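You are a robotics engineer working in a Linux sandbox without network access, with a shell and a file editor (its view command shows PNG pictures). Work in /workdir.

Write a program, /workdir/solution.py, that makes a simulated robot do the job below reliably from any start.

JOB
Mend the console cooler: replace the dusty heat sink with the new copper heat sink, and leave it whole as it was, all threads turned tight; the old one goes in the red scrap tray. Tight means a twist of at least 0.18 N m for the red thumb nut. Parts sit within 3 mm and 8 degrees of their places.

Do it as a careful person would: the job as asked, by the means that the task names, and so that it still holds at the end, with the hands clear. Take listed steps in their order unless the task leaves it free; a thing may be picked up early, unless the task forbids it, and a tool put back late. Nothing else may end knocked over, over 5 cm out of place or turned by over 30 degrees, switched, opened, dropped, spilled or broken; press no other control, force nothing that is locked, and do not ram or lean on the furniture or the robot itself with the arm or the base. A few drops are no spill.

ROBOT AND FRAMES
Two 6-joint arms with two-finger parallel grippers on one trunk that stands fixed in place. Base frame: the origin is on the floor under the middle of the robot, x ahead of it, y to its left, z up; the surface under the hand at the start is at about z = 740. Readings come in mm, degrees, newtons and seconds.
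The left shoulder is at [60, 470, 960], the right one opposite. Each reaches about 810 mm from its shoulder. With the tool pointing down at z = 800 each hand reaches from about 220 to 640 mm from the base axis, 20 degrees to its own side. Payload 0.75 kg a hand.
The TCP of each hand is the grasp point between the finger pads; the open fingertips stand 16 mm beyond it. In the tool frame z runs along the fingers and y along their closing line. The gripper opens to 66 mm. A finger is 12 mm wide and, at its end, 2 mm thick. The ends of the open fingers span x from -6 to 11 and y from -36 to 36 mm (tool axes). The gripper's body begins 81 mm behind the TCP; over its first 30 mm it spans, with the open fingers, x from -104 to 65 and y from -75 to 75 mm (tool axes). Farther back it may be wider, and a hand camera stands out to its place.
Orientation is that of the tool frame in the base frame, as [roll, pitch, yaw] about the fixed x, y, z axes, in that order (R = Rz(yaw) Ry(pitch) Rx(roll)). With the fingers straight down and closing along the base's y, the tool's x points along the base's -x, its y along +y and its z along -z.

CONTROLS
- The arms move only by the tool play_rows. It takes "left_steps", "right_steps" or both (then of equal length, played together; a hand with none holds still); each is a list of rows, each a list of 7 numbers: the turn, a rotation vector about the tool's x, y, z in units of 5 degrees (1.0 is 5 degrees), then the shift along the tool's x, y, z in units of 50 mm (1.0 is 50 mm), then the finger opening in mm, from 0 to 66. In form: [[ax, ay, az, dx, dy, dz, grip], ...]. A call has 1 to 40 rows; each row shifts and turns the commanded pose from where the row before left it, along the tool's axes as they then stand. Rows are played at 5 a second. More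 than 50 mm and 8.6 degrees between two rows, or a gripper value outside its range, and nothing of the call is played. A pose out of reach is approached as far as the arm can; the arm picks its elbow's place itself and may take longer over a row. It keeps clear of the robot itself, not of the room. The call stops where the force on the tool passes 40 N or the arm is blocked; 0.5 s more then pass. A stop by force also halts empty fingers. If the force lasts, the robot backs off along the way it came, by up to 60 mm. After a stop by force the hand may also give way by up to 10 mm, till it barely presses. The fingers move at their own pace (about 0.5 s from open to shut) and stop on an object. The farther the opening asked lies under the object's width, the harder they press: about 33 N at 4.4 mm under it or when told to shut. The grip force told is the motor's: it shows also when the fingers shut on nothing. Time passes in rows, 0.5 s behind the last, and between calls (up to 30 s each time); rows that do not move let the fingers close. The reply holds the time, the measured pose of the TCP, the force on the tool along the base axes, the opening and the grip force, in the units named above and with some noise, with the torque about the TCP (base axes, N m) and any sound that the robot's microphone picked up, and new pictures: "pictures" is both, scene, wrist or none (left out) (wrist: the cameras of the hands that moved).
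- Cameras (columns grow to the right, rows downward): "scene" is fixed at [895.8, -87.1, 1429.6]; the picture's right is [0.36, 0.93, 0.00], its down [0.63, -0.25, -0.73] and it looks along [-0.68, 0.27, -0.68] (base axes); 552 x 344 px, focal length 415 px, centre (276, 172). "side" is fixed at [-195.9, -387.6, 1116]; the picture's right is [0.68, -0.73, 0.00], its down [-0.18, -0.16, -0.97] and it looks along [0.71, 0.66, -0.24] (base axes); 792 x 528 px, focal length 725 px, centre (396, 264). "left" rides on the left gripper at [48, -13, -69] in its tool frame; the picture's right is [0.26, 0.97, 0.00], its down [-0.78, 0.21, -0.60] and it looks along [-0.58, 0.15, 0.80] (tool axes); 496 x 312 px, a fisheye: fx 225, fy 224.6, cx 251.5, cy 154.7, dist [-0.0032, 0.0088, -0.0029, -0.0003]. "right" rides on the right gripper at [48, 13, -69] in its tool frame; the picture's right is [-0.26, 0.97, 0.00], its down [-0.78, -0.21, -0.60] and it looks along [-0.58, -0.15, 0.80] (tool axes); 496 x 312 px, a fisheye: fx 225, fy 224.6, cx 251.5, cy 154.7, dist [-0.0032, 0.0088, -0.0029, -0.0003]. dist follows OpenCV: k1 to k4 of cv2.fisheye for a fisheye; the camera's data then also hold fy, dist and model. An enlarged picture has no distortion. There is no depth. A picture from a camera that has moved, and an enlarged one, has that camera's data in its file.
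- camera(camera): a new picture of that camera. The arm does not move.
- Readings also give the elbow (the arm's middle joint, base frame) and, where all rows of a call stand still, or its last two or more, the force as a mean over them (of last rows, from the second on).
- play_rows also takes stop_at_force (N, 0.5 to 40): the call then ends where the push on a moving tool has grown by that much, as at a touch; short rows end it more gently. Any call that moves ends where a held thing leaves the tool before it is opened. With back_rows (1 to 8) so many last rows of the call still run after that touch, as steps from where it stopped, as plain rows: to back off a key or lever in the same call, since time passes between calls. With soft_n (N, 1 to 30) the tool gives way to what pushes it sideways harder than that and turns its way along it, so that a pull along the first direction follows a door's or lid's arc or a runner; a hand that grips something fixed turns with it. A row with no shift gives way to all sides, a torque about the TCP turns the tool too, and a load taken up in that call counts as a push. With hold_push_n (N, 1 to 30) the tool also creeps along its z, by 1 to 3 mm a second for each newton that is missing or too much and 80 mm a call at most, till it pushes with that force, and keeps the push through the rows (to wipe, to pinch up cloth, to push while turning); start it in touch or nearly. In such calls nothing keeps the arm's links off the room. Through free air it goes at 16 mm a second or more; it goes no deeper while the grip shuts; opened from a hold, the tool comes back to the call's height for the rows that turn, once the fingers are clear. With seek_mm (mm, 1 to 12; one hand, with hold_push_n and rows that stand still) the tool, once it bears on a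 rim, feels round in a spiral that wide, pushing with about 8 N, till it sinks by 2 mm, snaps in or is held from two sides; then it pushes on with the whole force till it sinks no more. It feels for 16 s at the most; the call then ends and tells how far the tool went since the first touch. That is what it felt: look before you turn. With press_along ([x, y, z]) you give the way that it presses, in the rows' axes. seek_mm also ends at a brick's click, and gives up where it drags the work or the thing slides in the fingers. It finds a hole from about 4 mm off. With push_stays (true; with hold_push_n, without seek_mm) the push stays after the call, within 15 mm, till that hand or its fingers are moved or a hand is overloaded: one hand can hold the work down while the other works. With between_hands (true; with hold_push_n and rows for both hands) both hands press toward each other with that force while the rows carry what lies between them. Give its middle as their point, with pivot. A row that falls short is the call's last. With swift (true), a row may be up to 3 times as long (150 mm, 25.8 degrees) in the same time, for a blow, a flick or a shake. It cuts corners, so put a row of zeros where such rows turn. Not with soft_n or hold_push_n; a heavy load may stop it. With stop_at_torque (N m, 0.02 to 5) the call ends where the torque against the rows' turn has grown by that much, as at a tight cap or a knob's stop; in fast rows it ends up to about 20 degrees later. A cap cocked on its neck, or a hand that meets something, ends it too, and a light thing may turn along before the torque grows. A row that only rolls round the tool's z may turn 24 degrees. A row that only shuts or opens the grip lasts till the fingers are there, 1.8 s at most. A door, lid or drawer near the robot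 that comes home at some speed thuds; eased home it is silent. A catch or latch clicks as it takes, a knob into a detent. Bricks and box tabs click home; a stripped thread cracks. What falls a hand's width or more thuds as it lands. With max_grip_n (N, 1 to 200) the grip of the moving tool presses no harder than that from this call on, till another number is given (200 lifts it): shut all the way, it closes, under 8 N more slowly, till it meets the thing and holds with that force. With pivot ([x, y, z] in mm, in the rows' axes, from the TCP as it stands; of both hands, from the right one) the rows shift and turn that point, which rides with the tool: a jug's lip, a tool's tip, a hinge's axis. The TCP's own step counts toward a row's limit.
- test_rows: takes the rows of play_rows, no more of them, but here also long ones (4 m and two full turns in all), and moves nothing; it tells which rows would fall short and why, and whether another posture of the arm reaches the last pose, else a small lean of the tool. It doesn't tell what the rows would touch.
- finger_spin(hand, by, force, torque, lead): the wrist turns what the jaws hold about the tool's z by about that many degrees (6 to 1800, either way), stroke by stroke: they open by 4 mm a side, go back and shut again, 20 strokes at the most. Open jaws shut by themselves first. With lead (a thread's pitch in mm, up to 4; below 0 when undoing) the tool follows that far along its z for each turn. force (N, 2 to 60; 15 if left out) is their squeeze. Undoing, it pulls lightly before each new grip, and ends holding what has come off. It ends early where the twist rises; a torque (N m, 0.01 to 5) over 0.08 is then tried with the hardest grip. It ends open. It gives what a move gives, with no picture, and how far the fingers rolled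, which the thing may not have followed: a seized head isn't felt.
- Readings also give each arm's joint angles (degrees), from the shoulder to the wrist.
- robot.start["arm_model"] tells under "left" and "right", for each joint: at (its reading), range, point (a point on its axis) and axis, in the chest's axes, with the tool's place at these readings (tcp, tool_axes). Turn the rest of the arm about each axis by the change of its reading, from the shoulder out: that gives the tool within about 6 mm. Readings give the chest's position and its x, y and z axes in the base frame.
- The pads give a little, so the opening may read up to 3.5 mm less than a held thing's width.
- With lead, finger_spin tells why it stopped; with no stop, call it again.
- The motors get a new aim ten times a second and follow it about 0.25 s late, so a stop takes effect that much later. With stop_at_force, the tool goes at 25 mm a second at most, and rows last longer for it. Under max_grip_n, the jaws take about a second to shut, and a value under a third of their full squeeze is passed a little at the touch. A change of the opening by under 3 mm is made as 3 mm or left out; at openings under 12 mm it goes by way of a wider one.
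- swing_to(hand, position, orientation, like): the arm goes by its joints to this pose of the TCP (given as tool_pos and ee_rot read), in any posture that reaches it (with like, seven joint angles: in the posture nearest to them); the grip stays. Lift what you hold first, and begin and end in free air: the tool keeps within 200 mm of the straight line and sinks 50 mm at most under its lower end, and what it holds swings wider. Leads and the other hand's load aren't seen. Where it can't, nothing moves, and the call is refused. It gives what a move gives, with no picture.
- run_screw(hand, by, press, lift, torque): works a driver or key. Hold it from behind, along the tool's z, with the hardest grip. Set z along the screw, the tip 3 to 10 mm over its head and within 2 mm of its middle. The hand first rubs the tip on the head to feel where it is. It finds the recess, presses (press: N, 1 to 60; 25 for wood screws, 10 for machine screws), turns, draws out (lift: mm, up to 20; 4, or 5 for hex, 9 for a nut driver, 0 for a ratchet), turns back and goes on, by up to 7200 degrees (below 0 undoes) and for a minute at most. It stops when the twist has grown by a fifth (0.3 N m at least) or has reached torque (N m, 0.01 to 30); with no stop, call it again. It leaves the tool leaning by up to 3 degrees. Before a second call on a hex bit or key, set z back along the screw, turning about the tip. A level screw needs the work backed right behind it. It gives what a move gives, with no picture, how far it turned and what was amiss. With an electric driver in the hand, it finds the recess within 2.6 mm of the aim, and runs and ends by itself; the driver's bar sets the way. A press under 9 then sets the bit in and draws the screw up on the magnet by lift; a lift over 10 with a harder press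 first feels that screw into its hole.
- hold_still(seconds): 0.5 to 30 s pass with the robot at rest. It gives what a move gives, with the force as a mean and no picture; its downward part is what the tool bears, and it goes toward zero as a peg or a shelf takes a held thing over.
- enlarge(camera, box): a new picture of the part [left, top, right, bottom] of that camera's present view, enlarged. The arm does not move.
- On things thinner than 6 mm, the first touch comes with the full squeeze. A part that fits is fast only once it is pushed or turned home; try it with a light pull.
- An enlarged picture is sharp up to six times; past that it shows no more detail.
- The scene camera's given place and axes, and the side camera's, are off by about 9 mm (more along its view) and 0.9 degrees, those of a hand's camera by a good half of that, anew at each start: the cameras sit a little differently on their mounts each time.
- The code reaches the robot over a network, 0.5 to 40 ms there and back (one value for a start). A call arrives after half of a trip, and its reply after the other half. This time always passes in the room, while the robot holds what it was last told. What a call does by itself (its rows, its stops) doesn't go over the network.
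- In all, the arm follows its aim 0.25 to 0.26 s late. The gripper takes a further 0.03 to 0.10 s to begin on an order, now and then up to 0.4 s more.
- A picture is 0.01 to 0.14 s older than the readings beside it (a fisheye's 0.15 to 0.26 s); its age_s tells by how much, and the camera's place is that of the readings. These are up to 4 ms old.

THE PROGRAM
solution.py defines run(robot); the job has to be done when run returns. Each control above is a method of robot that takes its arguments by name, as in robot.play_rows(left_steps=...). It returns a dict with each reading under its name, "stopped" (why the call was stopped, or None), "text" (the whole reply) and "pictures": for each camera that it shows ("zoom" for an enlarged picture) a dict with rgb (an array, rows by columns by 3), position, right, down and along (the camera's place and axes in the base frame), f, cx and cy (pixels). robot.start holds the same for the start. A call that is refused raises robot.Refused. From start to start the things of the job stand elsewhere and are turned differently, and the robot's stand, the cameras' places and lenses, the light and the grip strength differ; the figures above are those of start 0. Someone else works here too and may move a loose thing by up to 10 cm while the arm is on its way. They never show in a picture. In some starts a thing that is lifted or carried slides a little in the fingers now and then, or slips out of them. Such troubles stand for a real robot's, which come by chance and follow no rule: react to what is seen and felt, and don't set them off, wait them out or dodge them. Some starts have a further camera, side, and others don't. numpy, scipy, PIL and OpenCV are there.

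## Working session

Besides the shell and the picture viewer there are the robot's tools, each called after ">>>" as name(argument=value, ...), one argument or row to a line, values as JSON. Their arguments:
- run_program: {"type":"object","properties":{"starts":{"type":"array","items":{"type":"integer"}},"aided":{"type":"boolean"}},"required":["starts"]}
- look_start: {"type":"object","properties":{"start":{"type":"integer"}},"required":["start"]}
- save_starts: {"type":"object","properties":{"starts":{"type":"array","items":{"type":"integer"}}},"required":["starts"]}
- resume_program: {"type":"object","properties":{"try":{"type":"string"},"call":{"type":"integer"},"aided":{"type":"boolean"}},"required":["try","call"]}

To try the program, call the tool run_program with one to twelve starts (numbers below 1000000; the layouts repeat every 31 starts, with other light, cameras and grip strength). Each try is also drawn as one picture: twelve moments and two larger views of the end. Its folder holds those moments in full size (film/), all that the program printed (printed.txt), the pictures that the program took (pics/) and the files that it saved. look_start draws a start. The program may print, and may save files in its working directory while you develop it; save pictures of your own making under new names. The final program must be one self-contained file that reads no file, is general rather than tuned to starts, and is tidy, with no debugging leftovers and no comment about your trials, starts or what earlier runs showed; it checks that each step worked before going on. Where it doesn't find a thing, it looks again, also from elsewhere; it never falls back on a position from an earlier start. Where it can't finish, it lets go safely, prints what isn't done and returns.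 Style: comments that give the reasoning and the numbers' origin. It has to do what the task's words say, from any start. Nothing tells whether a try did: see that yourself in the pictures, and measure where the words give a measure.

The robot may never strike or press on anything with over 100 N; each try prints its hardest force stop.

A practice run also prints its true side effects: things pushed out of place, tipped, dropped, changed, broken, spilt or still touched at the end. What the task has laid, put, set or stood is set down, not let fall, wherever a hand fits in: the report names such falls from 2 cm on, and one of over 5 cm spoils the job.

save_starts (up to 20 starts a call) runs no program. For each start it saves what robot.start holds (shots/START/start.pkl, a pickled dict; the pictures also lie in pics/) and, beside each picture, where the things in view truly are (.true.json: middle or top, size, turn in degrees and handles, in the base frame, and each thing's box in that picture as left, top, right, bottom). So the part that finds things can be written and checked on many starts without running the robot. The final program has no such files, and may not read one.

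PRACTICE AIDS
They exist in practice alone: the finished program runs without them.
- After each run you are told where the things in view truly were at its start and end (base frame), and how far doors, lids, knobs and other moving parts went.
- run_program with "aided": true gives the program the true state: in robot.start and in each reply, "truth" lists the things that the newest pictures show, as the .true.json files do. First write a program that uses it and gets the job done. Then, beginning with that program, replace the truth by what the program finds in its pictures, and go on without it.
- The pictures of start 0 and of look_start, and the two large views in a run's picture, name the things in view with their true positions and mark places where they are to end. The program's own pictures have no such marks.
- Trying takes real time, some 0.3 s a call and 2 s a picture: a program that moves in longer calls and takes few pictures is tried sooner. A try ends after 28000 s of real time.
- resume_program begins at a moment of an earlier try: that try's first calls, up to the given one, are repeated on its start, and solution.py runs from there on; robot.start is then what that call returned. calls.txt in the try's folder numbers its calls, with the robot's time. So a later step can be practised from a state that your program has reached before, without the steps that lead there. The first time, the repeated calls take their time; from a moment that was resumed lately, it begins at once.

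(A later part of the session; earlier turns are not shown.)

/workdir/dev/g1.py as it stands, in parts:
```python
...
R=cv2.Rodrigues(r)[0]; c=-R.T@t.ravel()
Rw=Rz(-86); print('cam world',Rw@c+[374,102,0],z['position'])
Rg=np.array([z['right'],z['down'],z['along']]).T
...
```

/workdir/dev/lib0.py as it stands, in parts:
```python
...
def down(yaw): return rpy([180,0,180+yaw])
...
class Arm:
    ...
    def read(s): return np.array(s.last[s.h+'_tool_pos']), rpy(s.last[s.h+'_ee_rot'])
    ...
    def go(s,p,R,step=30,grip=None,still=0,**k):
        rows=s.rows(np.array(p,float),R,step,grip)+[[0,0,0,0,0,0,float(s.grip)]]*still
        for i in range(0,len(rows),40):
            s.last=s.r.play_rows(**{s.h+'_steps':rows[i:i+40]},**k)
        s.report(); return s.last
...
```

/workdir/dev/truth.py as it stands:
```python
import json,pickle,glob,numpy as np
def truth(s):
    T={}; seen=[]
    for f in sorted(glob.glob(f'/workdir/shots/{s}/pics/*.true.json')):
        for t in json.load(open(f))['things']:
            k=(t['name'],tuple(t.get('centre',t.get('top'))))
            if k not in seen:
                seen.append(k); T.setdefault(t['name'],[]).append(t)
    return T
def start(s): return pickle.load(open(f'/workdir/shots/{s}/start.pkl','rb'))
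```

View /tmp/o.png

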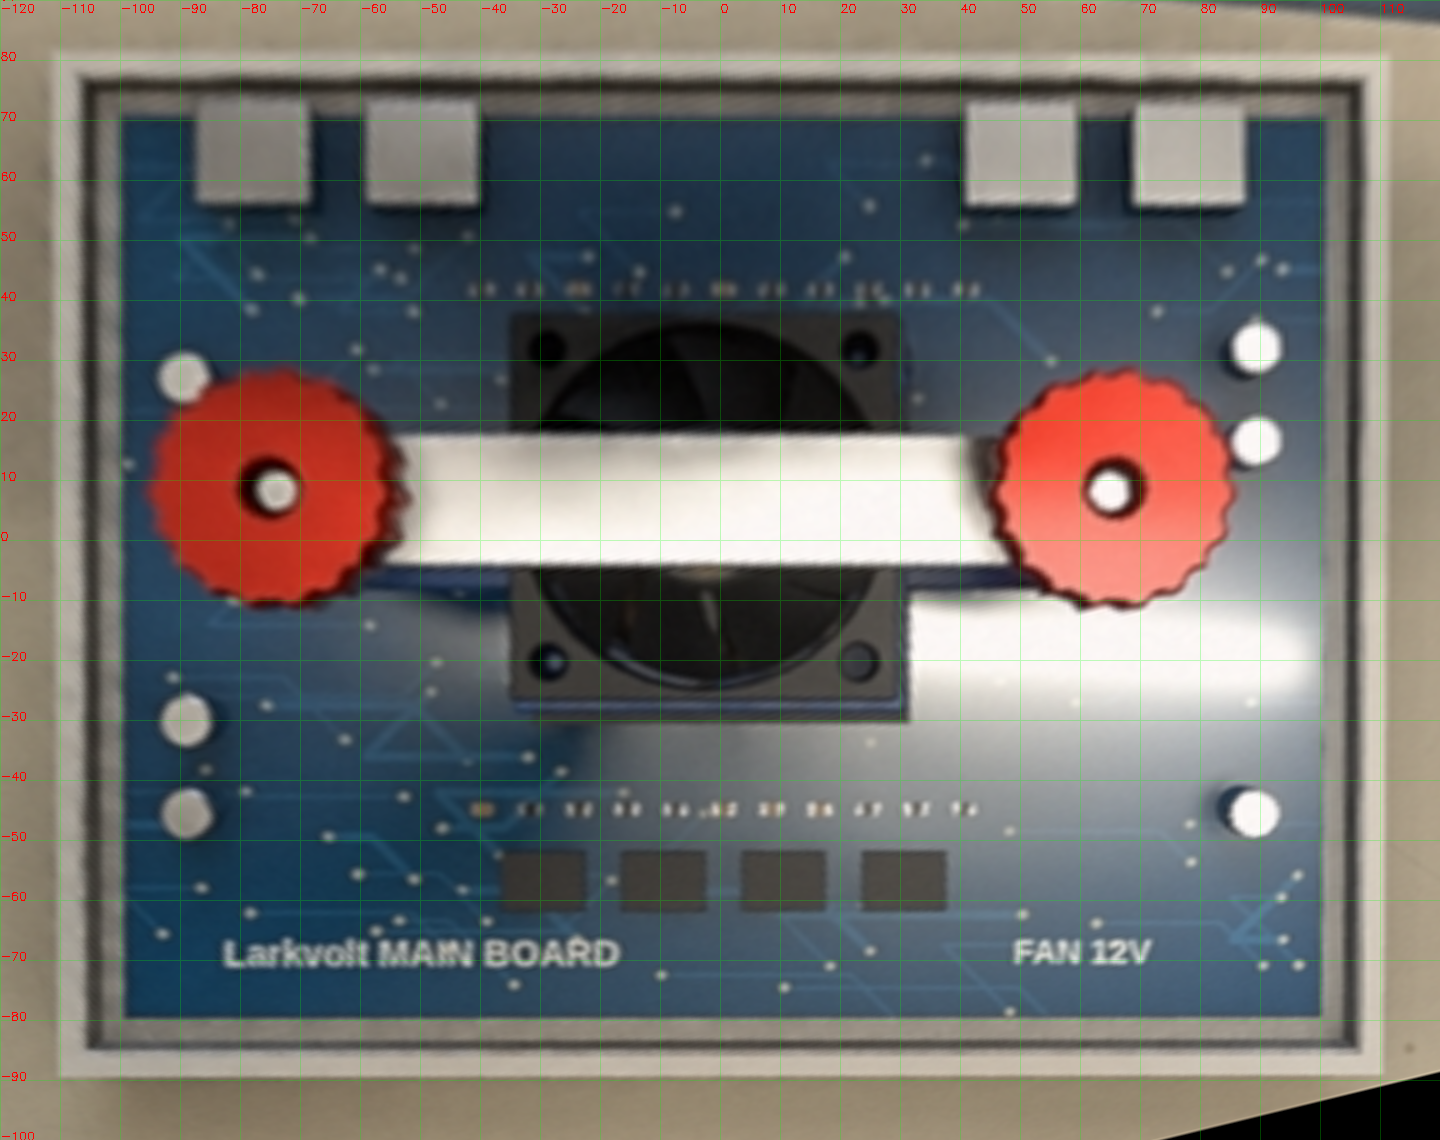

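```bash
cd /workdir/dev; cat > p0_head.py <<'E'
import numpy as np
import cv2
from scipy import ndimage
from scipy.spatial import ConvexHull
from scipy.spatial.transform import Rotation

E
cat > p1_pose.py <<'E'

# ---------------------------------------------------------------------------
# Poses: 4 x 4 matrices, millimetres and degrees
# ---------------------------------------------------------------------------

def pose(xyz=(0, 0, 0), turn=(0, 0, 0)):
    """Pose from a position and a rotation vector."""
    T = np.eye(4)
    T[:3, :3] = Rotation.from_rotvec(np.array(turn, float), degrees=True).as_matrix()
    T[:3, 3] = xyz
    return T


def shift(x=0.0, y=0.0, z=0.0):
    return pose((x, y, z))


def rot_x(angle):
    return pose(turn=(angle, 0, 0))


def rot_y(angle):
    return pose(turn=(0, angle, 0))


def rot_z(angle):
    return pose(turn=(0, 0, angle))


def inv(T):
    out = np.eye(4)
    out[:3, :3] = T[:3, :3].T
    out[:3, 3] = -T[:3, :3].T @ T[:3, 3]
    return out


def apply(T, points):
    return np.asarray(points, float) @ T[:3, :3].T + T[:3, 3]


def turn_of(T):
    return Rotation.from_matrix(T[:3, :3]).as_rotvec(degrees=True)


def six(T):
    """Position and rotation vector in one row; pose(*np.split(row, 2)) undoes it."""
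    return np.concatenate([T[:3, 3], turn_of(T)])


def yaw_of(T):
    return np.degrees(np.arctan2(T[1, 0] - T[0, 1], T[0, 0] + T[1, 1]))


def tilt_of(T):
    return np.degrees(np.arccos(np.clip(T[2, 2], -1, 1)))


def wrap(angle, period=360.0):
    return (angle + period / 2) % period - period / 2


def norm(v):
    return float(np.linalg.norm(v))

E
cat > p2_shape.py <<'E'

# ---------------------------------------------------------------------------
# Shapes: the edges that a camera can see, and the solids that hide them
# ---------------------------------------------------------------------------

class Shape:
    """A rigid thing: sample points on its edges, and its convex solids."""

    def __init__(self, spacing):
        self.spacing = spacing
        self.points = np.zeros((0, 3))
        self.tangents = np.zeros((0, 3))
        self.tags = []
        self.tag = ''
        self.solids = []        # (outward normals, offsets) of convex bodies
        self.corners = np.zeros((0, 3))
        self.posts = []         # upright cylinders: their outline depends on the view

    def _add(self, points, tangents):
        self.points = np.vstack([self.points, points])
        self.tangents = np.vstack([self.tangents, tangents])
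        self.tags += [self.tag] * len(points)

    def line(self, a, b):
        a, b = np.array(a, float), np.array(b, float)
        count = max(1, round(norm(b - a) / self.spacing))
        along = (np.arange(count)[:, None] + 0.5) / count
        self._add(a + along * (b - a), np.tile((b - a) / norm(b - a), (count, 1)))

    def outline(self, corners, z):
        for a, b in zip(corners, np.roll(corners, -1, axis=0)):
            self.line((*a, z), (*b, z))

    def circle(self, x, y, z, radius):
        count = max(10, round(2 * np.pi * radius / self.spacing))
        a = (np.arange(count) + 0.5) * 2 * np.pi / count
        self._add(np.c_[x + radius * np.cos(a), y + radius * np.sin(a), np.full(count, z)],
                  np.c_[-np.sin(a), np.cos(a), np.zeros(count)])

    def prism(self, corners, low, high):
        """All edges of an upright prism."""
        self.outline(corners, low)
        self.outline(corners, high)
        for corner in corners:
            self.line((*corner, low), (*corner, high))

    def solid(self, corners):
        planes = np.unique(np.round(ConvexHull(corners).equations, 5), axis=0)
        self.solids.append((planes[:, :3], planes[:, 3]))
        self.corners = np.vstack([self.corners, corners])

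    def block(self, corners, low, high):
        self.solid([(*c, z) for c in corners for z in (low, high)])

    def post(self, x, y, radius, low, high):
        self.block(ngon(x, y, radius), low, high)
        self.posts.append((x, y, radius, low, high))

    def edges_from(self, eye):
        """Edge points and tangents, with the posts' outlines as seen from eye."""
        sides = Shape(self.spacing)
        for x, y, radius, low, high in self.posts:
            dx, dy = eye[0] - x, eye[1] - y
            if np.hypot(dx, dy) > 2 * radius:
                for sign in (1, -1):
                    a = np.arctan2(dy, dx) + sign * np.arccos(radius / np.hypot(dx, dy))
                    foot = (x + radius * np.cos(a), y + radius * np.sin(a))
                    sides.line((*foot, low), (*foot, high))
        return np.vstack([self.points, sides.points]), np.vstack([self.tangents, sides.tangents])

    def hides(self, eye, points, grow):
        """Which of the points (own frame) lie behind the solids, these grown by grow."""
        hidden = np.zeros(len(points), bool)
        for normals, offsets in self.solids:
            at_point = points @ normals.T + offsets - grow
            at_eye = normals @ eye + offsets - grow
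            with np.errstate(divide='ignore', invalid='ignore'):
                crossing = at_point / (at_point - at_eye)
            enter = np.where(at_point > 0, np.where(at_eye < 0, crossing, 2), 0).max(1)
            leave = np.where((at_point <= 0) & (at_eye > 0), crossing, 1).min(1)
            hidden |= enter < leave
        return hidden


def rect(x, y, size_x, size_y):
    return np.array([(x + i * size_x / 2, y + j * size_y / 2)
                     for i, j in ((-1, -1), (1, -1), (1, 1), (-1, 1))])


def ngon(x, y, radius, count=12):
    a = np.arange(count) * 2 * np.pi / count
    return np.c_[x + radius * np.cos(a), y + radius * np.sin(a)]

E
cat > p4_fit.py <<'E'

# ---------------------------------------------------------------------------
# Pictures, and fitting a shape's edges to them
# ---------------------------------------------------------------------------

class View:
    """One picture with its lens. Camera axes: x right, y down, z along the view."""

    def __init__(self, picture):
        self.rgb = np.asarray(picture['rgb'])[..., :3]
        self.f, self.centre = picture['f'], np.array([picture['cx'], picture['cy']]) - 0.5
        self.dist = picture.get('dist')
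        self.told = np.eye(4)
        self.told[:3, :3] = Rotation.from_matrix(
            np.c_[picture['right'], picture['down'], picture['along']]).as_matrix()
        self.told[:3, 3] = picture['position']
        # Edges are sought in the logarithm, so that dark parts count as much as bright ones.
        self.log = np.log(cv2.GaussianBlur(self.rgb.astype(np.float32), (0, 0), 0.6) + 40)

    def project(self, points):
        if self.dist is None:
            return self.centre + self.f * points[..., :2] / np.maximum(points[..., 2:], 1e-3)
        side = np.maximum(np.hypot(points[..., 0], points[..., 1]), 1e-9)
        angle = np.arctan2(side, points[..., 2])
        radius = angle * (1 + sum(k * angle ** (2 * i + 2) for i, k in enumerate(self.dist)))
        return self.centre + self.f * points[..., :2] * (radius / side)[..., None]

    def rays(self, pixels):
        flat = (np.asarray(pixels, float) - self.centre) / self.f
        if self.dist is None:
            return np.concatenate([flat, np.ones_like(flat[..., :1])], -1)
        radius = np.maximum(np.linalg.norm(flat, axis=-1, keepdims=True), 1e-9)
        angle = radius / (1 + sum(k * radius ** (2 * i + 2) for i, k in enumerate(self.dist)))
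        return np.concatenate([flat / radius * np.sin(angle), np.cos(angle)], -1)

    def shows(self, points, margin=4):
        pixels = self.project(points)
        size = np.array(self.rgb.shape[1::-1])
        return (points[..., 2] > 5) & ((pixels > margin) & (pixels < size - 1 - margin)).all(-1)


def sample(image, pixels):
    pixels = pixels.astype(np.float32)
    return cv2.remap(image, pixels[..., 0], pixels[..., 1], cv2.INTER_LINEAR,
                     borderMode=cv2.BORDER_REPLICATE)


def seen_edges(view, shape, T, others):
    """The shape's edge points and tangents that the view shows, in camera axes."""
    eye = inv(T)[:3, 3]
    points, tangents = shape.edges_from(eye)
    keep = view.shows(apply(T, points)) & ~shape.hides(eye, points, -0.15)
    points = apply(T, points)
    for other, place, grow in others:
        back = inv(place)
        keep &= ~other.hides(back[:3, 3], apply(back, points), grow)
    return points[keep], tangents[keep] @ T[:3, :3].T, keep


class Crossings:
    """The picture's edges along the normals of a shape's projected edge points."""

    STEP = 0.5      # pixels between samples of a normal

    def __init__(self, view, points, tangents, frame, reach):
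        pixels = view.project(points)
        along = view.project(points + 0.05 * tangents) - pixels
        along /= np.maximum(np.linalg.norm(along, axis=1, keepdims=True), 1e-9)
        normal = along[:, ::-1] * (1, -1)
        # Pixels that each point moves along its normal per mm or degree of the frame.
        moves = [np.tile(axis, (len(points), 1)) for axis in frame[:3, :3].T]
        moves += [np.cross(np.radians(axis), points - frame[:3, 3]) for axis in frame[:3, :3].T]
        self.slope = np.stack([((view.project(points + 0.02 * m) - pixels) * normal).sum(1) / 0.02
                               for m in moves], 1)
        self.offsets = np.arange(-reach, reach + 0.1, self.STEP)
        lines = pixels[:, None] + self.offsets[None, :, None] * normal[:, None]
        profile = sum(sample(view.log, lines + t * along[:, None]) for t in (-2, -1, 0, 1, 2)) / 5
        change = np.linalg.norm(ndimage.gaussian_filter1d(profile, 1.3, axis=1, order=1), axis=2)
        change /= self.STEP
        left, mid, right = change[:, :-2], change[:, 1:-1], change[:, 2:]
        peak = (mid > left) & (mid >= right)
        fine = 0.5 * (left - right) / np.minimum(left - 2 * mid + right, -1e-9)
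        self.where = self.offsets[1:-1] + self.STEP * np.clip(fine, -0.5, 0.5)
        # Grain gives steps of about 0.01 a pixel, a clear edge 0.1 and more.
        self.strength = np.where(peak, mid ** 2 / (mid ** 2 + 0.04 ** 2), 0)
        self.pixels, self.normal = pixels, normal

    def scores(self, steps, width):
        """How well the edges agree after each of the steps, blurred by width pixels."""
        table = self.strength.copy()
        for k in range(1, int(2.5 * width / self.STEP) + 1):
            faded = self.strength * np.exp(-0.5 * (k * self.STEP / width) ** 2)
            table[:, k:] = np.maximum(table[:, k:], faded[:, :-k])
            table[:, :-k] = np.maximum(table[:, :-k], faded[:, k:])
        table[:, 0] = table[:, -1] = 0
        column = np.rint((steps @ self.slope.T - self.offsets[1]) / self.STEP).astype(int)
        return table[np.arange(len(table)), np.clip(column, 0, table.shape[1] - 1)].sum(1)

    def nearest(self, step, width):
        """For each point its best edge near where the step takes it, and that edge's weight."""
        miss = self.where - (self.slope @ step)[:, None]
        weight = self.strength * np.exp(-0.5 * (miss / width) ** 2)
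        rows, best = np.arange(len(miss)), weight.argmax(1)
        return self.where[rows, best], weight[rows, best]


class Fit:
    """A fitted pose, the share of its seen edges that were found, and its spread."""

    def __init__(self, T, share=0.0, count=0, spread=None):
        self.T, self.share, self.count, self.spread = T, share, count, spread


def fit_shape(view, shape, guess, frame, sigma, others=()):
    """Pose of the shape in camera axes.

    The guess is taken to be off by sigma: three shifts along, and three turns about, the
    axes of frame. Others lists (shape, pose, grow) of what may stand in front. A random
    search on ever sharper edges finds the right neighbourhood, weighted least squares
    does the rest.
    """
    sigma = np.asarray(sigma, float)
    random = np.random.default_rng(0)
    total = np.zeros(6)

    def placed(step):
        return frame @ pose(step[:3], step[3:]) @ inv(frame) @ guess

    def look(reach):
        points, tangents, _ = seen_edges(view, shape, placed(total), others)
        if len(points) < 12:
            return None
        return Crossings(view, points, tangents, frame @ shift(*total[:3]), reach)

    def settle(edges, step, widths):
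        for width in widths:
            where, weight = edges.nearest(step, width)
            # Neighbouring points err together, so each counts as if off by 1.5 pixels.
            weighted = edges.slope.T * weight / 1.5 ** 2
            hessian = weighted @ edges.slope + np.diag(sigma ** -2)
            step = np.linalg.solve(hessian, weighted @ where - total / sigma ** 2)
        return step, hessian, weight

    edges = look(2)
    if edges is None:
        return Fit(guess)
    blur = float(np.median(np.linalg.norm(edges.slope * sigma, axis=1)))
    for share in (1.0, 0.4):
        edges = look(np.clip(3.5 * blur * share, 6, 70))
        if edges is None:
            return Fit(guess)
        scatter, steps = sigma * share, np.zeros((1, 6))
        width = max(0.35 * blur * share, 1.0)
        while True:
            steps = np.vstack([steps, steps[random.integers(len(steps), size=1500)]
                               + scatter * random.normal(size=(1500, 6))])
            score = edges.scores(steps, width) - (((total + steps) / sigma) ** 2).sum(1)
            steps = steps[np.argsort(-score)[:40]]
            if width <= 1.0:
                break
            width, scatter = max(0.65 * width, 1.0), 0.55 * scatter
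        steps = np.array([settle(edges, s, (2.5, 1.8, 1.3, 1.0))[0] for s in steps[::4]])
        total = total + steps[np.argmax(
            edges.scores(steps, 0.9) - (((total + steps) / sigma) ** 2).sum(1))]
    for _ in range(2):
        edges = look(5)
        if edges is None:
            return Fit(guess)
        step, hessian, weight = settle(edges, np.zeros(6), (1.2, 1.0, 0.9, 0.9))
        total = total + step
    return Fit(placed(total), float(weight.mean()), len(weight),
               np.sqrt(np.diag(np.linalg.inv(hessian))))

E
cat > p3_models.py <<'E'

G=dict(pcb=15.,rim=19.,rimw=4.,chipz=16.,chipy=-57.,portz=24.,porty0=53.,porty1=69.,portw=18.,portx0=48.,portx1=75.,capz=24.,capr=4.,capx=85.5,c1=25.,c2=-30.,c3=-45.,c4=30.,c5=15.,c6=-45.,
 stud=47.5,studr=3.,studz=98.,tipr=1.8,sock=30.,sockz=25.,pcbx=200.,pcby=150.,pcbc=-5.,rimx=216.,rimy=166.,chipw=14.,chiph=10.)
def console_shape(G=G):
    s = Shape(3.0)
    s.outline(rect(0, G['pcbc'], G['pcbx'], G['pcby']), G['pcb'])
    s.outline(rect(0, -5, G['rimx'], G['rimy']), G['rim'])
    s.outline(rect(0, -5, G['rimx']-2*G['rimw'], G['rimy']-2*G['rimw']), G['rim'])
    for wall in (rect(0, -86, 216, 4), rect(0, 76, 216, 4), rect(106, -5, 4, 166), rect(-106, -5, 4, 166)):
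        s.block(wall, 0, G['rim']-0.2)
    for x in (-30, -10, 10, 30):
        s.outline(rect(x, G['chipy'], G['chipw'], G['chiph']), G['chipz'])
    for x in (-G['portx1'], -G['portx0'], G['portx0'], G['portx1']):
        r=rect(x, (G['porty0']+G['porty1'])/2, G['portw'], G['porty1']-G['porty0'])
        s.outline(r, G['portz'])
        s.block(r, G['pcb'], G['portz'])
    for x, y in ((-1, 'c1'), (-1, 'c2'), (-1, 'c3'), (1, 'c4'), (1, 'c5'), (1, 'c6')):
        s.circle(x*G['capx'], G[y], G['capz'], G['capr'])
        s.block(ngon(x*G['capx'], G[y], G['capr']), G['pcb'], G['capz'])
    return s
def stack_shape():
    s=Shape(3.0)
    s.block(rect(0,0,60,60),15,25); s.block(rect(0,0,54,54),25,63); s.block(rect(0,0,50,50),63,78); s.block(rect(0,0,115,20),51,63); s.block(rect(0,0,118,16),78,87)
    for x in (-47.5,47.5): s.block(ngon(x,0,14),87,102); s.block(ngon(x,0,3),15,87)
    return s
def fingers_shape(opening):
    s=Shape(3.0)
    for side in (1,-1):
        s.solid([(x,side*(opening/2+y),z) for z,xs,ys in ((16,(-6,6),(0,2)),(-50,(-15,15),(0,30)),(-80,(-15,15),(0,30))) for x in xs for y in ys])
    return s
E
cat > v.py <<'E'
import pickle,sys,glob,json,os
for _f in sorted(glob.glob('/workdir/dev/p[0-5]_*.py')): exec(compile(open(_f).read(),_f,'exec'))
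np.set_printoptions(precision=2,suppress=True,linewidth=170)
def reading(r,h):
    T=np.eye(4); T[:3,:3]=Rotation.from_euler('xyz',r[h+'_ee_rot'],degrees=True).as_matrix(); T[:3,3]=r[h+'_tool_pos']; return T
def draw(view,items,scale=2,img=None):
    im=cv2.resize(view.rgb[...,::-1],None,fx=scale,fy=scale,interpolation=cv2.INTER_CUBIC) if img is None else img
    for (shape,T,others),col in zip(items,[(0,255,0),(255,0,255),(0,255,255),(255,255,0),(0,128,255),(255,128,0),(0,0,255)]*3):
        p,t,_=seen_edges(view,shape,T,others)
        for u in view.project(p): cv2.circle(im,tuple(np.rint(((u+.5)*scale-.5)*16).astype(int)),14,col,-1,cv2.LINE_AA,4)
    return im
def grid(ims,cols,out='/tmp/m.png'):
    h=max(i.shape[0] for i in ims); w=max(i.shape[1] for i in ims)
    W=np.zeros((h*((len(ims)+cols-1)//cols),w*cols,3),np.uint8)
    for k,i in enumerate(ims): W[h*(k//cols):h*(k//cols)+i.shape[0],w*(k%cols):w*(k%cols)+i.shape[1]]=i
    cv2.imwrite(out,W)
E
cat > g2.py <<'E'
from v import *
import time
log,steps=pickle.load(open('../runs/004_start0/log.pkl','rb'))
C=pose((374,102,752),(0,0,-86)); con=console_shape(); st=stack_shape()
ims=[];out=[]
for r in log:
    v=View(r['pictures']['zoom']); tool=reading(r['read'],'left')
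    g=inv(v.told)@C; fr=inv(v.told)@shift(*tool[:3,3])
    t=time.time()
    T=g
    for sg in ([8,8,8,2,2,2],[3,3,3,1,1,1]):
        oth=[(st,T,1.0),(fingers_shape(66),inv(v.told)@tool,3)]
        f=fit_shape(v,con,T,fr,sg,oth); T=f.T
    cam=C@inv(f.T); true=cam@inv(v.told)@tool
    print('%.2f'%(time.time()-t),'%.2f'%f.share,f.count,f.spread,'tool err',true[:3,3]-tool[:3,3],turn_of(true@inv(tool)),'tool frame',six(inv(tool)@true), six(inv(tool)@v.told))
    ims.append(draw(v,[(con,f.T,oth)],1.3)); out.append(f.T)
grid(ims,3); pickle.dump(out,open('/tmp/T0.pkl','wb'))
E
python3 g2.py
```

```text
0.36 0.80 911 [0.72 0.61 0.17 0.15 0.19 0.04] tool err [ -0.16  11.23 -14.63] [-1.68  1.95 -0.5 ] tool frame [-0.56 11.19 14.65  1.55  2.05  0.5 ] [ 49.3  -13.83 -69.62 -31.15 -24.    72.45]
0.31 0.81 818 [0.78 0.65 0.18 0.16 0.21 0.05] tool err [  5.89   6.81 -14.94] [-1.94  1.59 -0.32] tool frame [-0.07  8.98 14.96  2.51 -0.06  0.32] [ 47.91 -14.5  -69.94 -31.15 -24.02  72.43]
0.27 0.80 715 [0.78 0.64 0.2  0.17 0.21 0.05] tool err [  6.49  -0.34 -14.45] [-2.57  1.29 -0.46] tool frame [-0.87  6.47 14.44  1.49 -2.46  0.46] [ 46.36 -14.04 -69.79 -31.21 -23.99  72.48]
0.25 0.71 670 [0.54 0.37 0.13 0.13 0.19 0.05] tool err [  6.76   0.28 -14.39] [-2.53  1.42  0.22] tool frame [-0.43  6.94 14.3   1.6  -2.42 -0.17] [ 46.25 -13.86 -69.72 -31.2  -23.95  72.43]
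0.32 0.73 782 [0.47 0.44 0.13 0.13 0.16 0.04] tool err [ -0.3   12.07 -14.52] [-1.84  1.86  0.11] tool frame [-0.47 12.04 14.54  1.71  1.98 -0.11] [ 49.21 -13.74 -69.61 -31.18 -24.02  72.45]
0.27 0.70 701 [0.55 0.35 0.13 0.12 0.19 0.05] tool err [-12.49   4.32 -13.42] [-2.23  2.67  0.27] tool frame [-4.97 12.05 13.59 -2.82  2.05 -0.21] [ 48.93 -10.93 -69.59 -31.11 -23.98  72.45]
```

View /tmp/m.png

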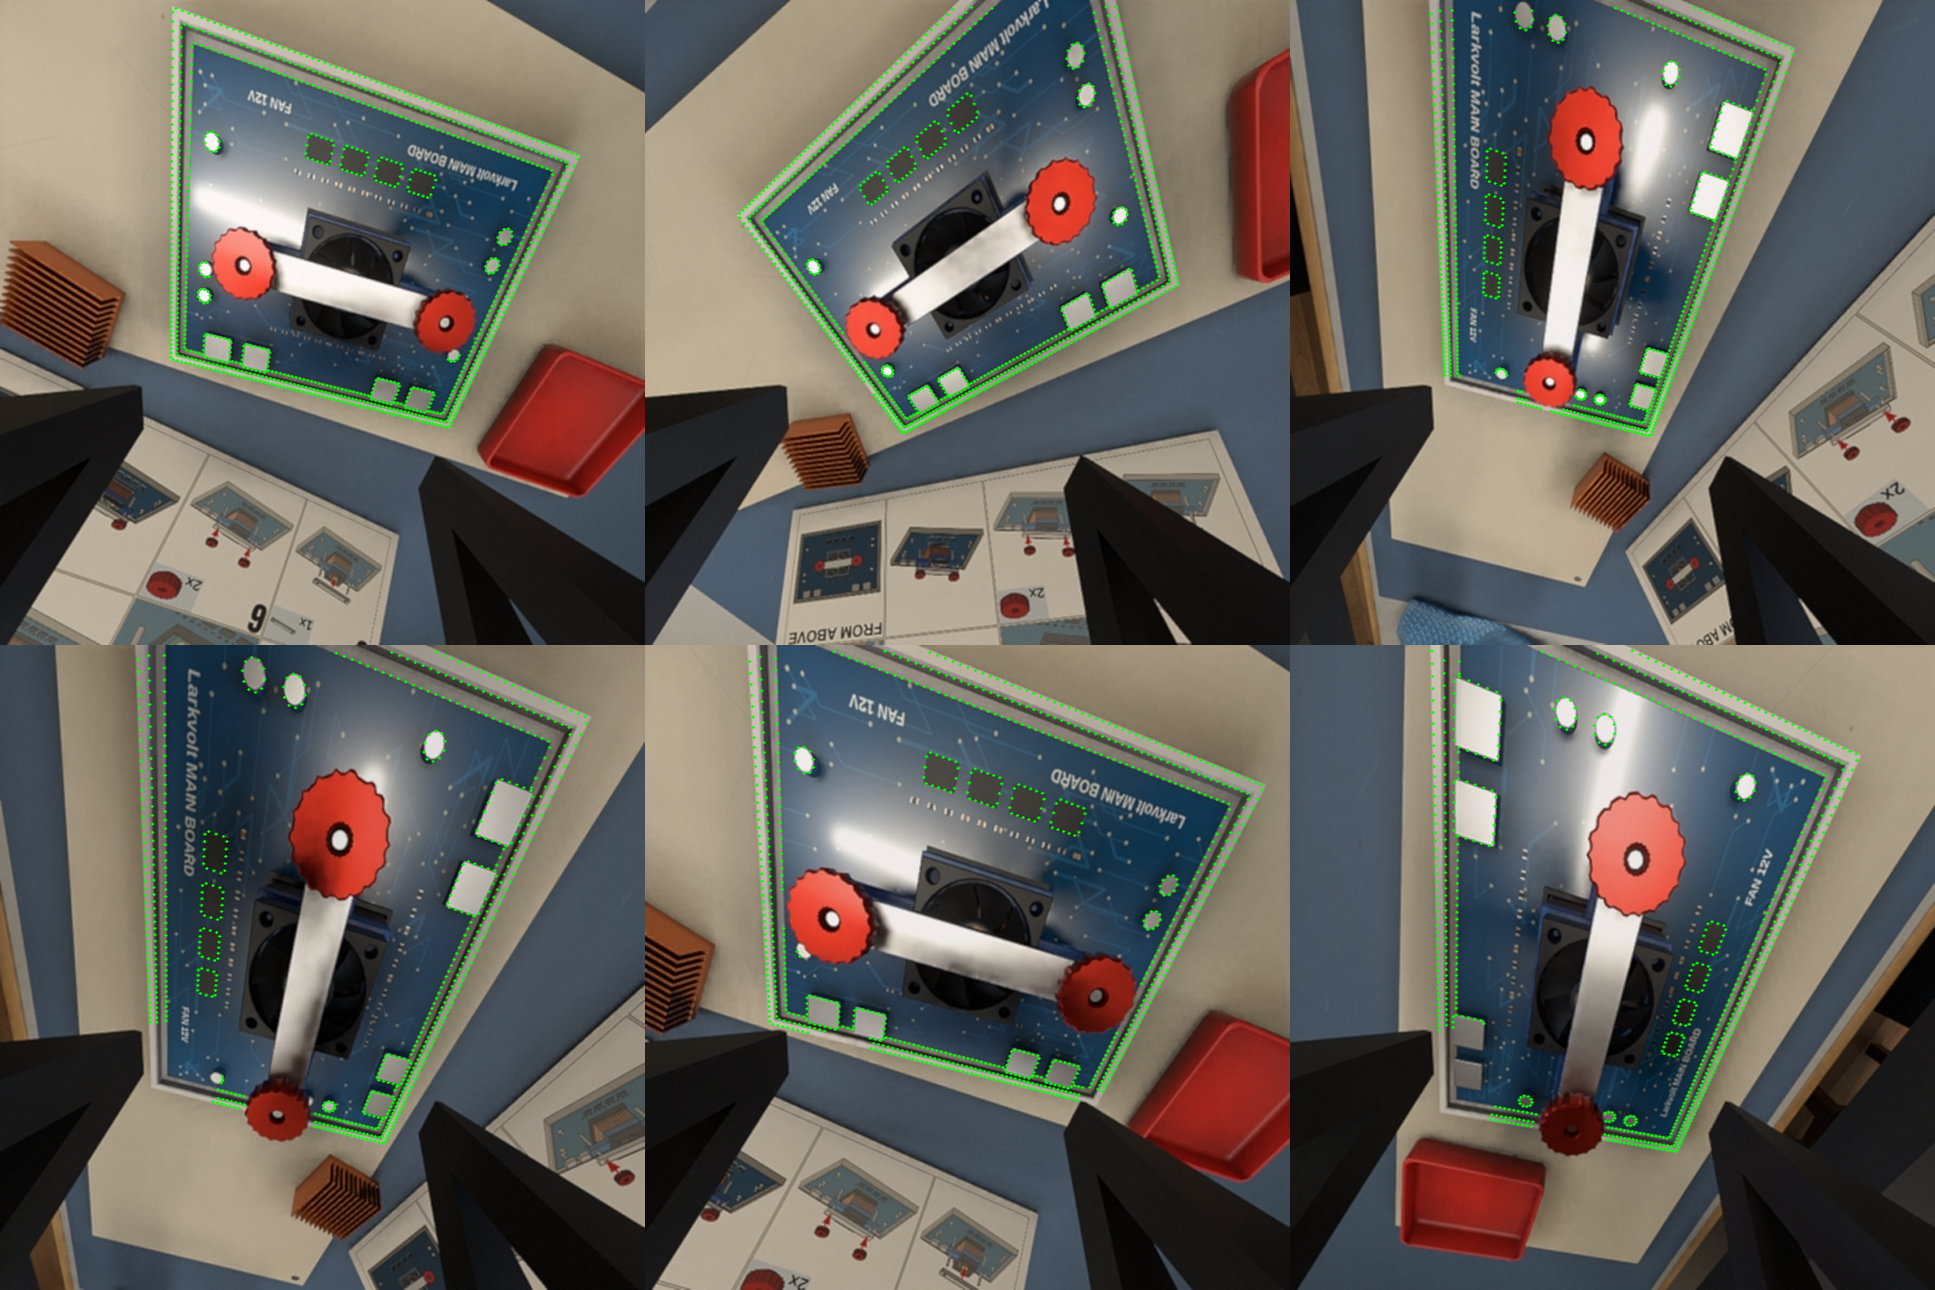

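```bash
cd /workdir/dev; cat > g3.py <<'E'
from v import *
from truth import *
ims=[]
for s in range(16):
    st=start(s)
    for h in ('left','right'):
        v=View(st['pictures'][h]); M=inv(reading(st,h))@v.told
        print(s,h,M[:3,3],M[:3,2],M[:3,0])
        im=cv2.resize(v.rgb[...,::-1],None,fx=2,fy=2,interpolation=cv2.INTER_CUBIC)
        im=np.clip((im/255.)**0.6*255,0,255).astype(np.uint8)
        for y in (-33,33):
            for x in (-6,0,6,11):
                u=v.project(apply(inv(M),[x,y,16]))
                cv2.circle(im,tuple(np.rint(u*2).astype(int)),2,(0,255,0) if x else (0,0,255),-1)
        ims.append(im[120:360,240:760])
grid(ims[:24],4)
E
python3 g3.py
```

```text
0 left [ 49.22 -13.78 -69.33] [-0.58  0.15  0.8 ] [0.26 0.97 0.  ]
0 right [ 48.29  13.16 -70.41] [-0.58 -0.15  0.8 ] [-0.26  0.97 -0.  ]
1 left [ 49.36 -13.16 -69.6 ] [-0.58  0.15  0.8 ] [ 0.26  0.97 -0.  ]
1 right [ 47.49  13.01 -70.36] [-0.58 -0.15  0.8 ] [-0.26  0.97 -0.  ]
2 left [ 48.26 -13.84 -69.63] [-0.58  0.15  0.8 ] [0.26 0.97 0.  ]
2 right [ 48.16  13.37 -70.39] [-0.58 -0.15  0.8 ] [-0.26  0.97 -0.  ]
3 left [ 45.83 -13.27 -69.69] [-0.58  0.15  0.8 ] [ 0.25  0.97 -0.  ]
3 right [ 48.44  12.07 -70.72] [-0.58 -0.15  0.8 ] [-0.26  0.97 -0.  ]
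4 left [ 52.8  -12.39 -66.89] [-0.58  0.15  0.8 ] [0.26 0.97 0.  ]
4 right [ 47.05  12.83 -71.  ] [-0.58 -0.15  0.8 ] [-0.26  0.97 -0.  ]
5 left [ 48.65 -14.28 -69.6 ] [-0.58  0.15  0.8 ] [0.26 0.97 0.  ]
5 right [ 48.09  13.22 -70.45] [-0.58 -0.15  0.8 ] [-0.26  0.97  0.  ]
6 left [ 47.36 -10.99 -69.45] [-0.58  0.15  0.8 ] [ 0.26  0.97 -0.  ]
6 right [ 47.08  12.05 -70.29] [-0.58 -0.15  0.8 ] [-0.26  0.97 -0.  ]
7 left [ 46.73 -13.59 -69.57] [-0.58  0.15  0.8 ] [ 0.26  0.97 -0.  ]
7 right [ 48.52  12.59 -70.39] [-0.58 -0.15  0.8 ] [-0.26  0.97 -0.  ]
8 left [ 46.51 -12.95 -69.49] [-0.58  0.15  0.8 ] [0.25 0.97 0.  ]
8 right [ 48.44  12.14 -70.36] [-0.58 -0.15  0.8 ] [-0.26  0.97  0.  ]
9 left [ 46.06 -12.04 -69.81] [-0.58  0.15  0.8 ] [0.26 0.97 0.  ]
9 right [ 47.92  11.85 -70.81] [-0.58 -0.15  0.8 ] [-0.26  0.97 -0.  ]
10 left [ 46.58 -13.69 -69.61] [-0.58  0.15  0.8 ] [0.26 0.97 0.  ]
10 right [ 48.44  12.22 -70.37] [-0.58 -0.15  0.8 ] [-0.26  0.97 -0.  ]
11 left [ 46.46 -12.11 -69.75] [-0.58  0.15  0.8 ] [ 0.26  0.97 -0.  ]
11 right [ 47.79  11.91 -70.35] [-0.58 -0.15  0.8 ] [-0.25  0.97  0.  ]
12 left [ 45.87 -13.56 -69.61] [-0.58  0.15  0.8 ] [0.26 0.97 0.  ]
12 right [ 48.45  12.39 -70.54] [-0.58 -0.16  0.8 ] [-0.26  0.97  0.  ]
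13 left [ 48.63 -13.9  -69.41] [-0.58  0.15  0.8 ] [0.26 0.97 0.  ]
13 right [ 48.24  13.39 -70.15] [-0.58 -0.15  0.8 ] [-0.26  0.97  0.  ]
14 left [ 46.33 -13.25 -69.38] [-0.58  0.15  0.8 ] [0.26 0.97 0.  ]
14 right [ 48.25  11.87 -70.35] [-0.58 -0.15  0.8 ] [-0.26  0.97  0.  ]
15 left [ 50.28 -13.51 -68.76] [-0.58  0.15  0.8 ] [ 0.26  0.97 -0.  ]
15 right [ 47.58  13.46 -70.13] [-0.58 -0.15  0.8 ] [-0.25  0.97 -0.  ]
```

View /tmp/m.png

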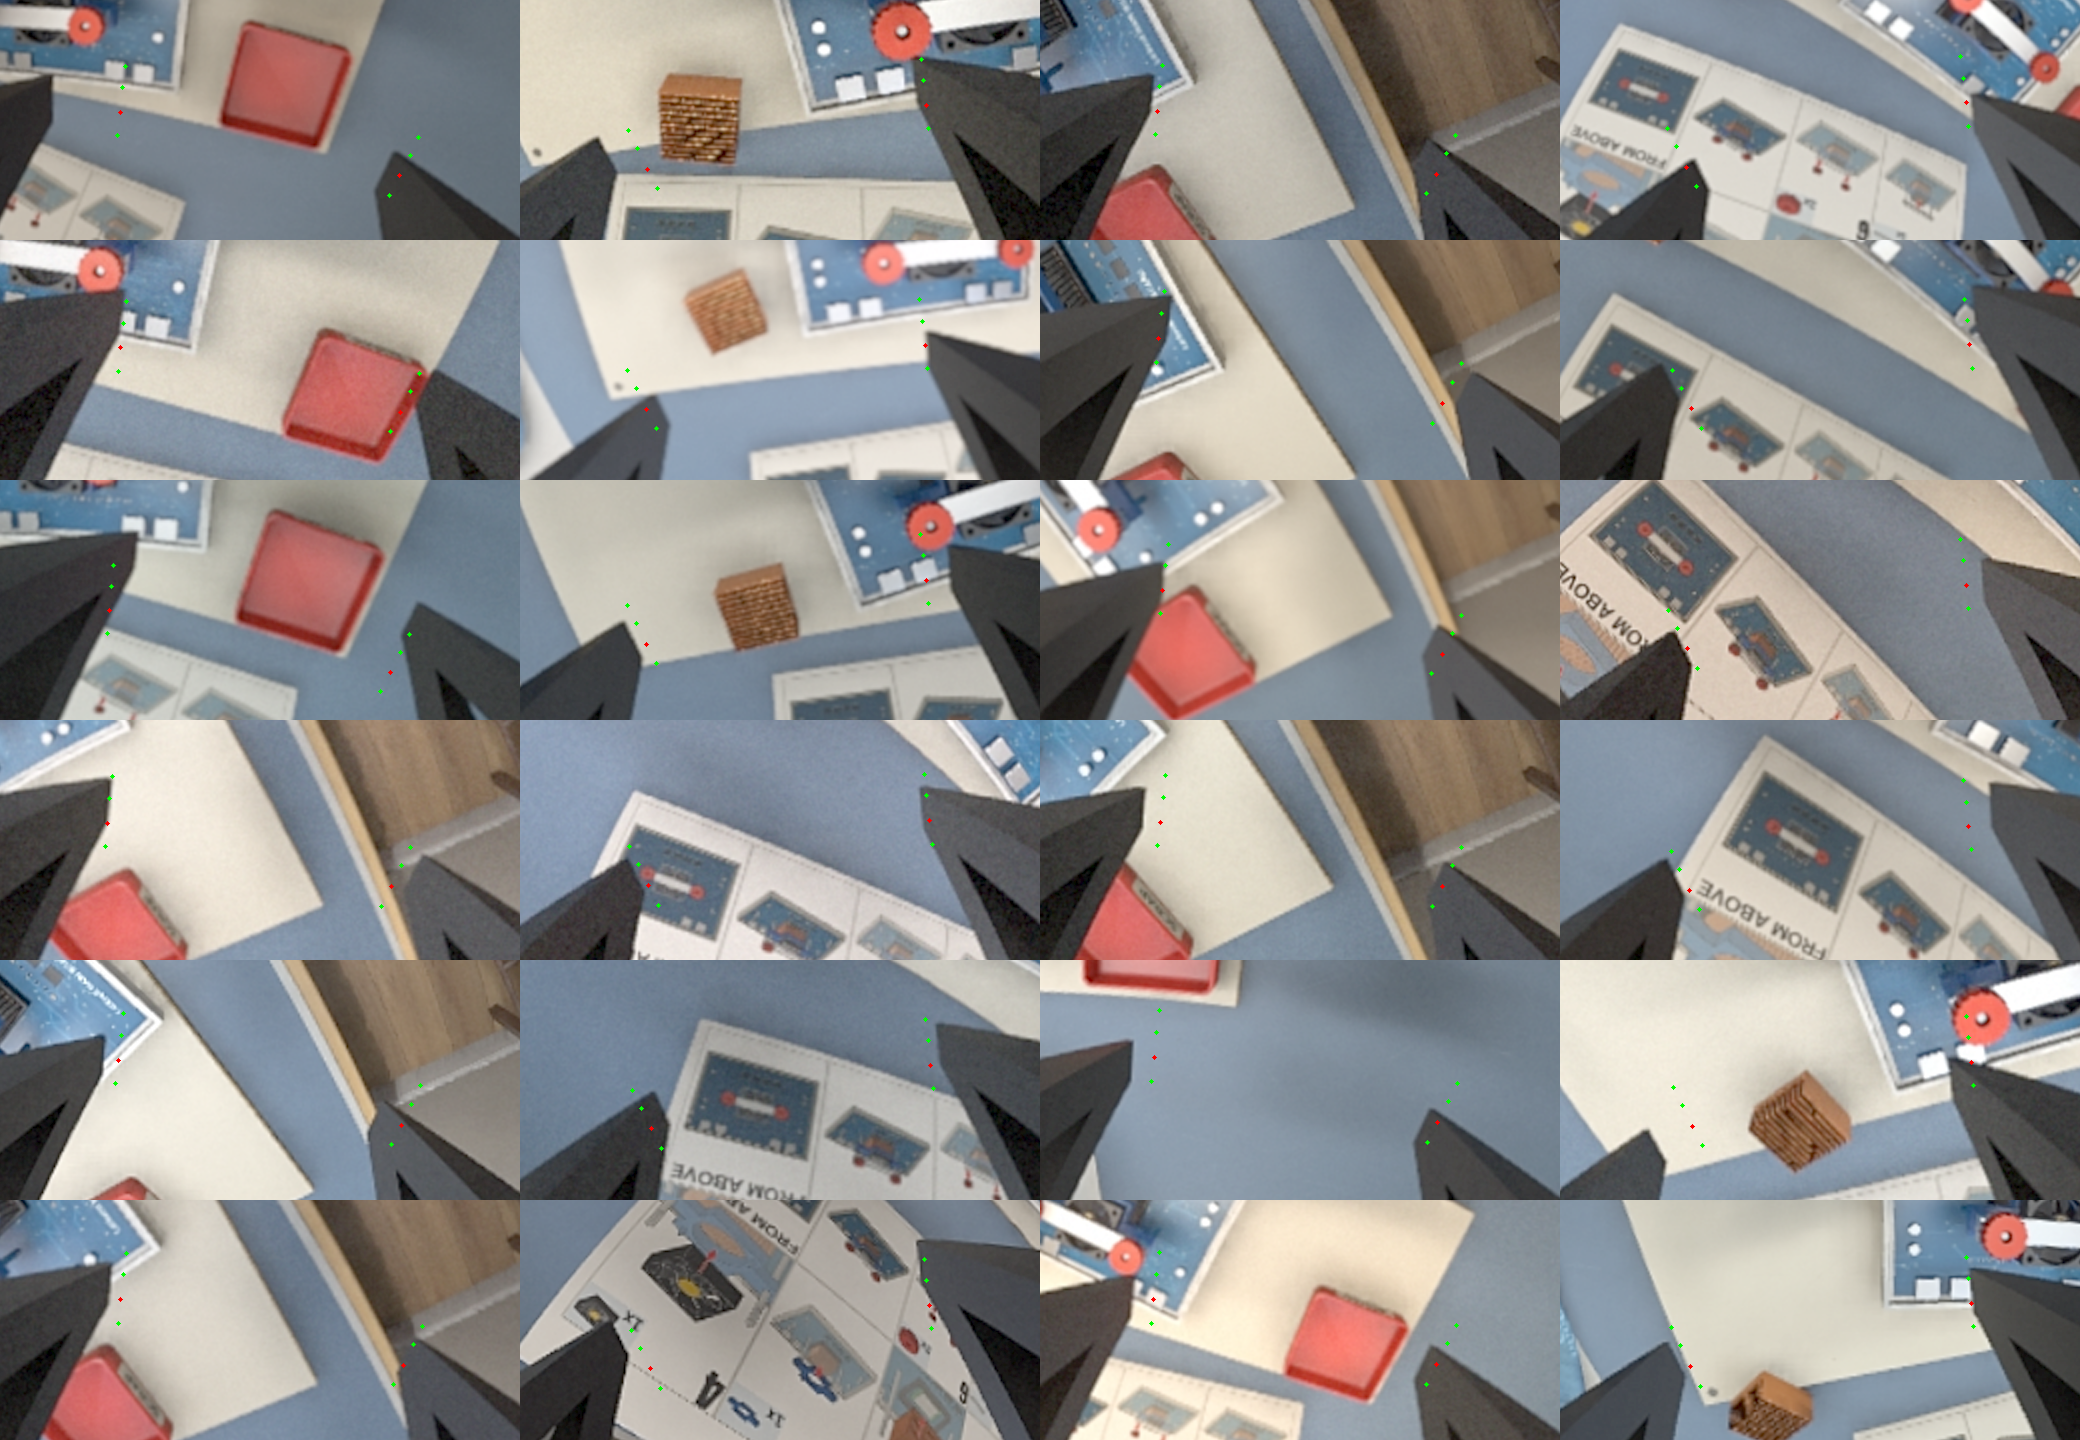

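```bash
cd /workdir; sed '/^if __name__/,$d' dev/kin.py > solution.py; cat dev/lib0.py >> solution.py; cat >> solution.py <<'E'
def run(robot):
    log=[]
    T={t['name']:t for t in robot.start['truth']}
    c=np.array(T['clamp bar']['centre']); yaw=T['clamp bar']['yaw']+90
    h='left' if c[1]>0 else 'right'; o='right' if h=='left' else 'left'
    A=Arm(robot,o); L=Arm(robot,h)
    A.go([300,-300 if o=='right' else 300,1000],down(0))
    def shot(tag,boxes):
        L.last=robot.hold_still(seconds=1.0)
        for b in boxes:
            r=robot.enlarge(camera=h,box=list(b)); r['tag']=tag; r['h']=h; r['C']=(c,yaw-90); r['read']={k:v for k,v in L.last.items() if k!='pictures'}; log.append(r)
    for y in (-100,-60,-20,20,60,100):
        L.go([c[0],c[1],940],down(yaw+y),still=2)
        shot('roll',([110,0,390,170],))
    L.go([c[0],c[1],940],down(yaw),still=2)
    if h=='left': L.go([300,230,850],down(yaw+90),still=2)
    else: L.go([260,-230,850],down(yaw-90),still=2)
    for g in (66,45,25):
        L.go(L.cp,L.cR,grip=g,still=3)
        shot('finger',([110,40,390,312],[150,70,350,190]))
    pickle.dump(log,open('log.pkl','wb'))
    print('done')
E
```

```text
(no output)
```

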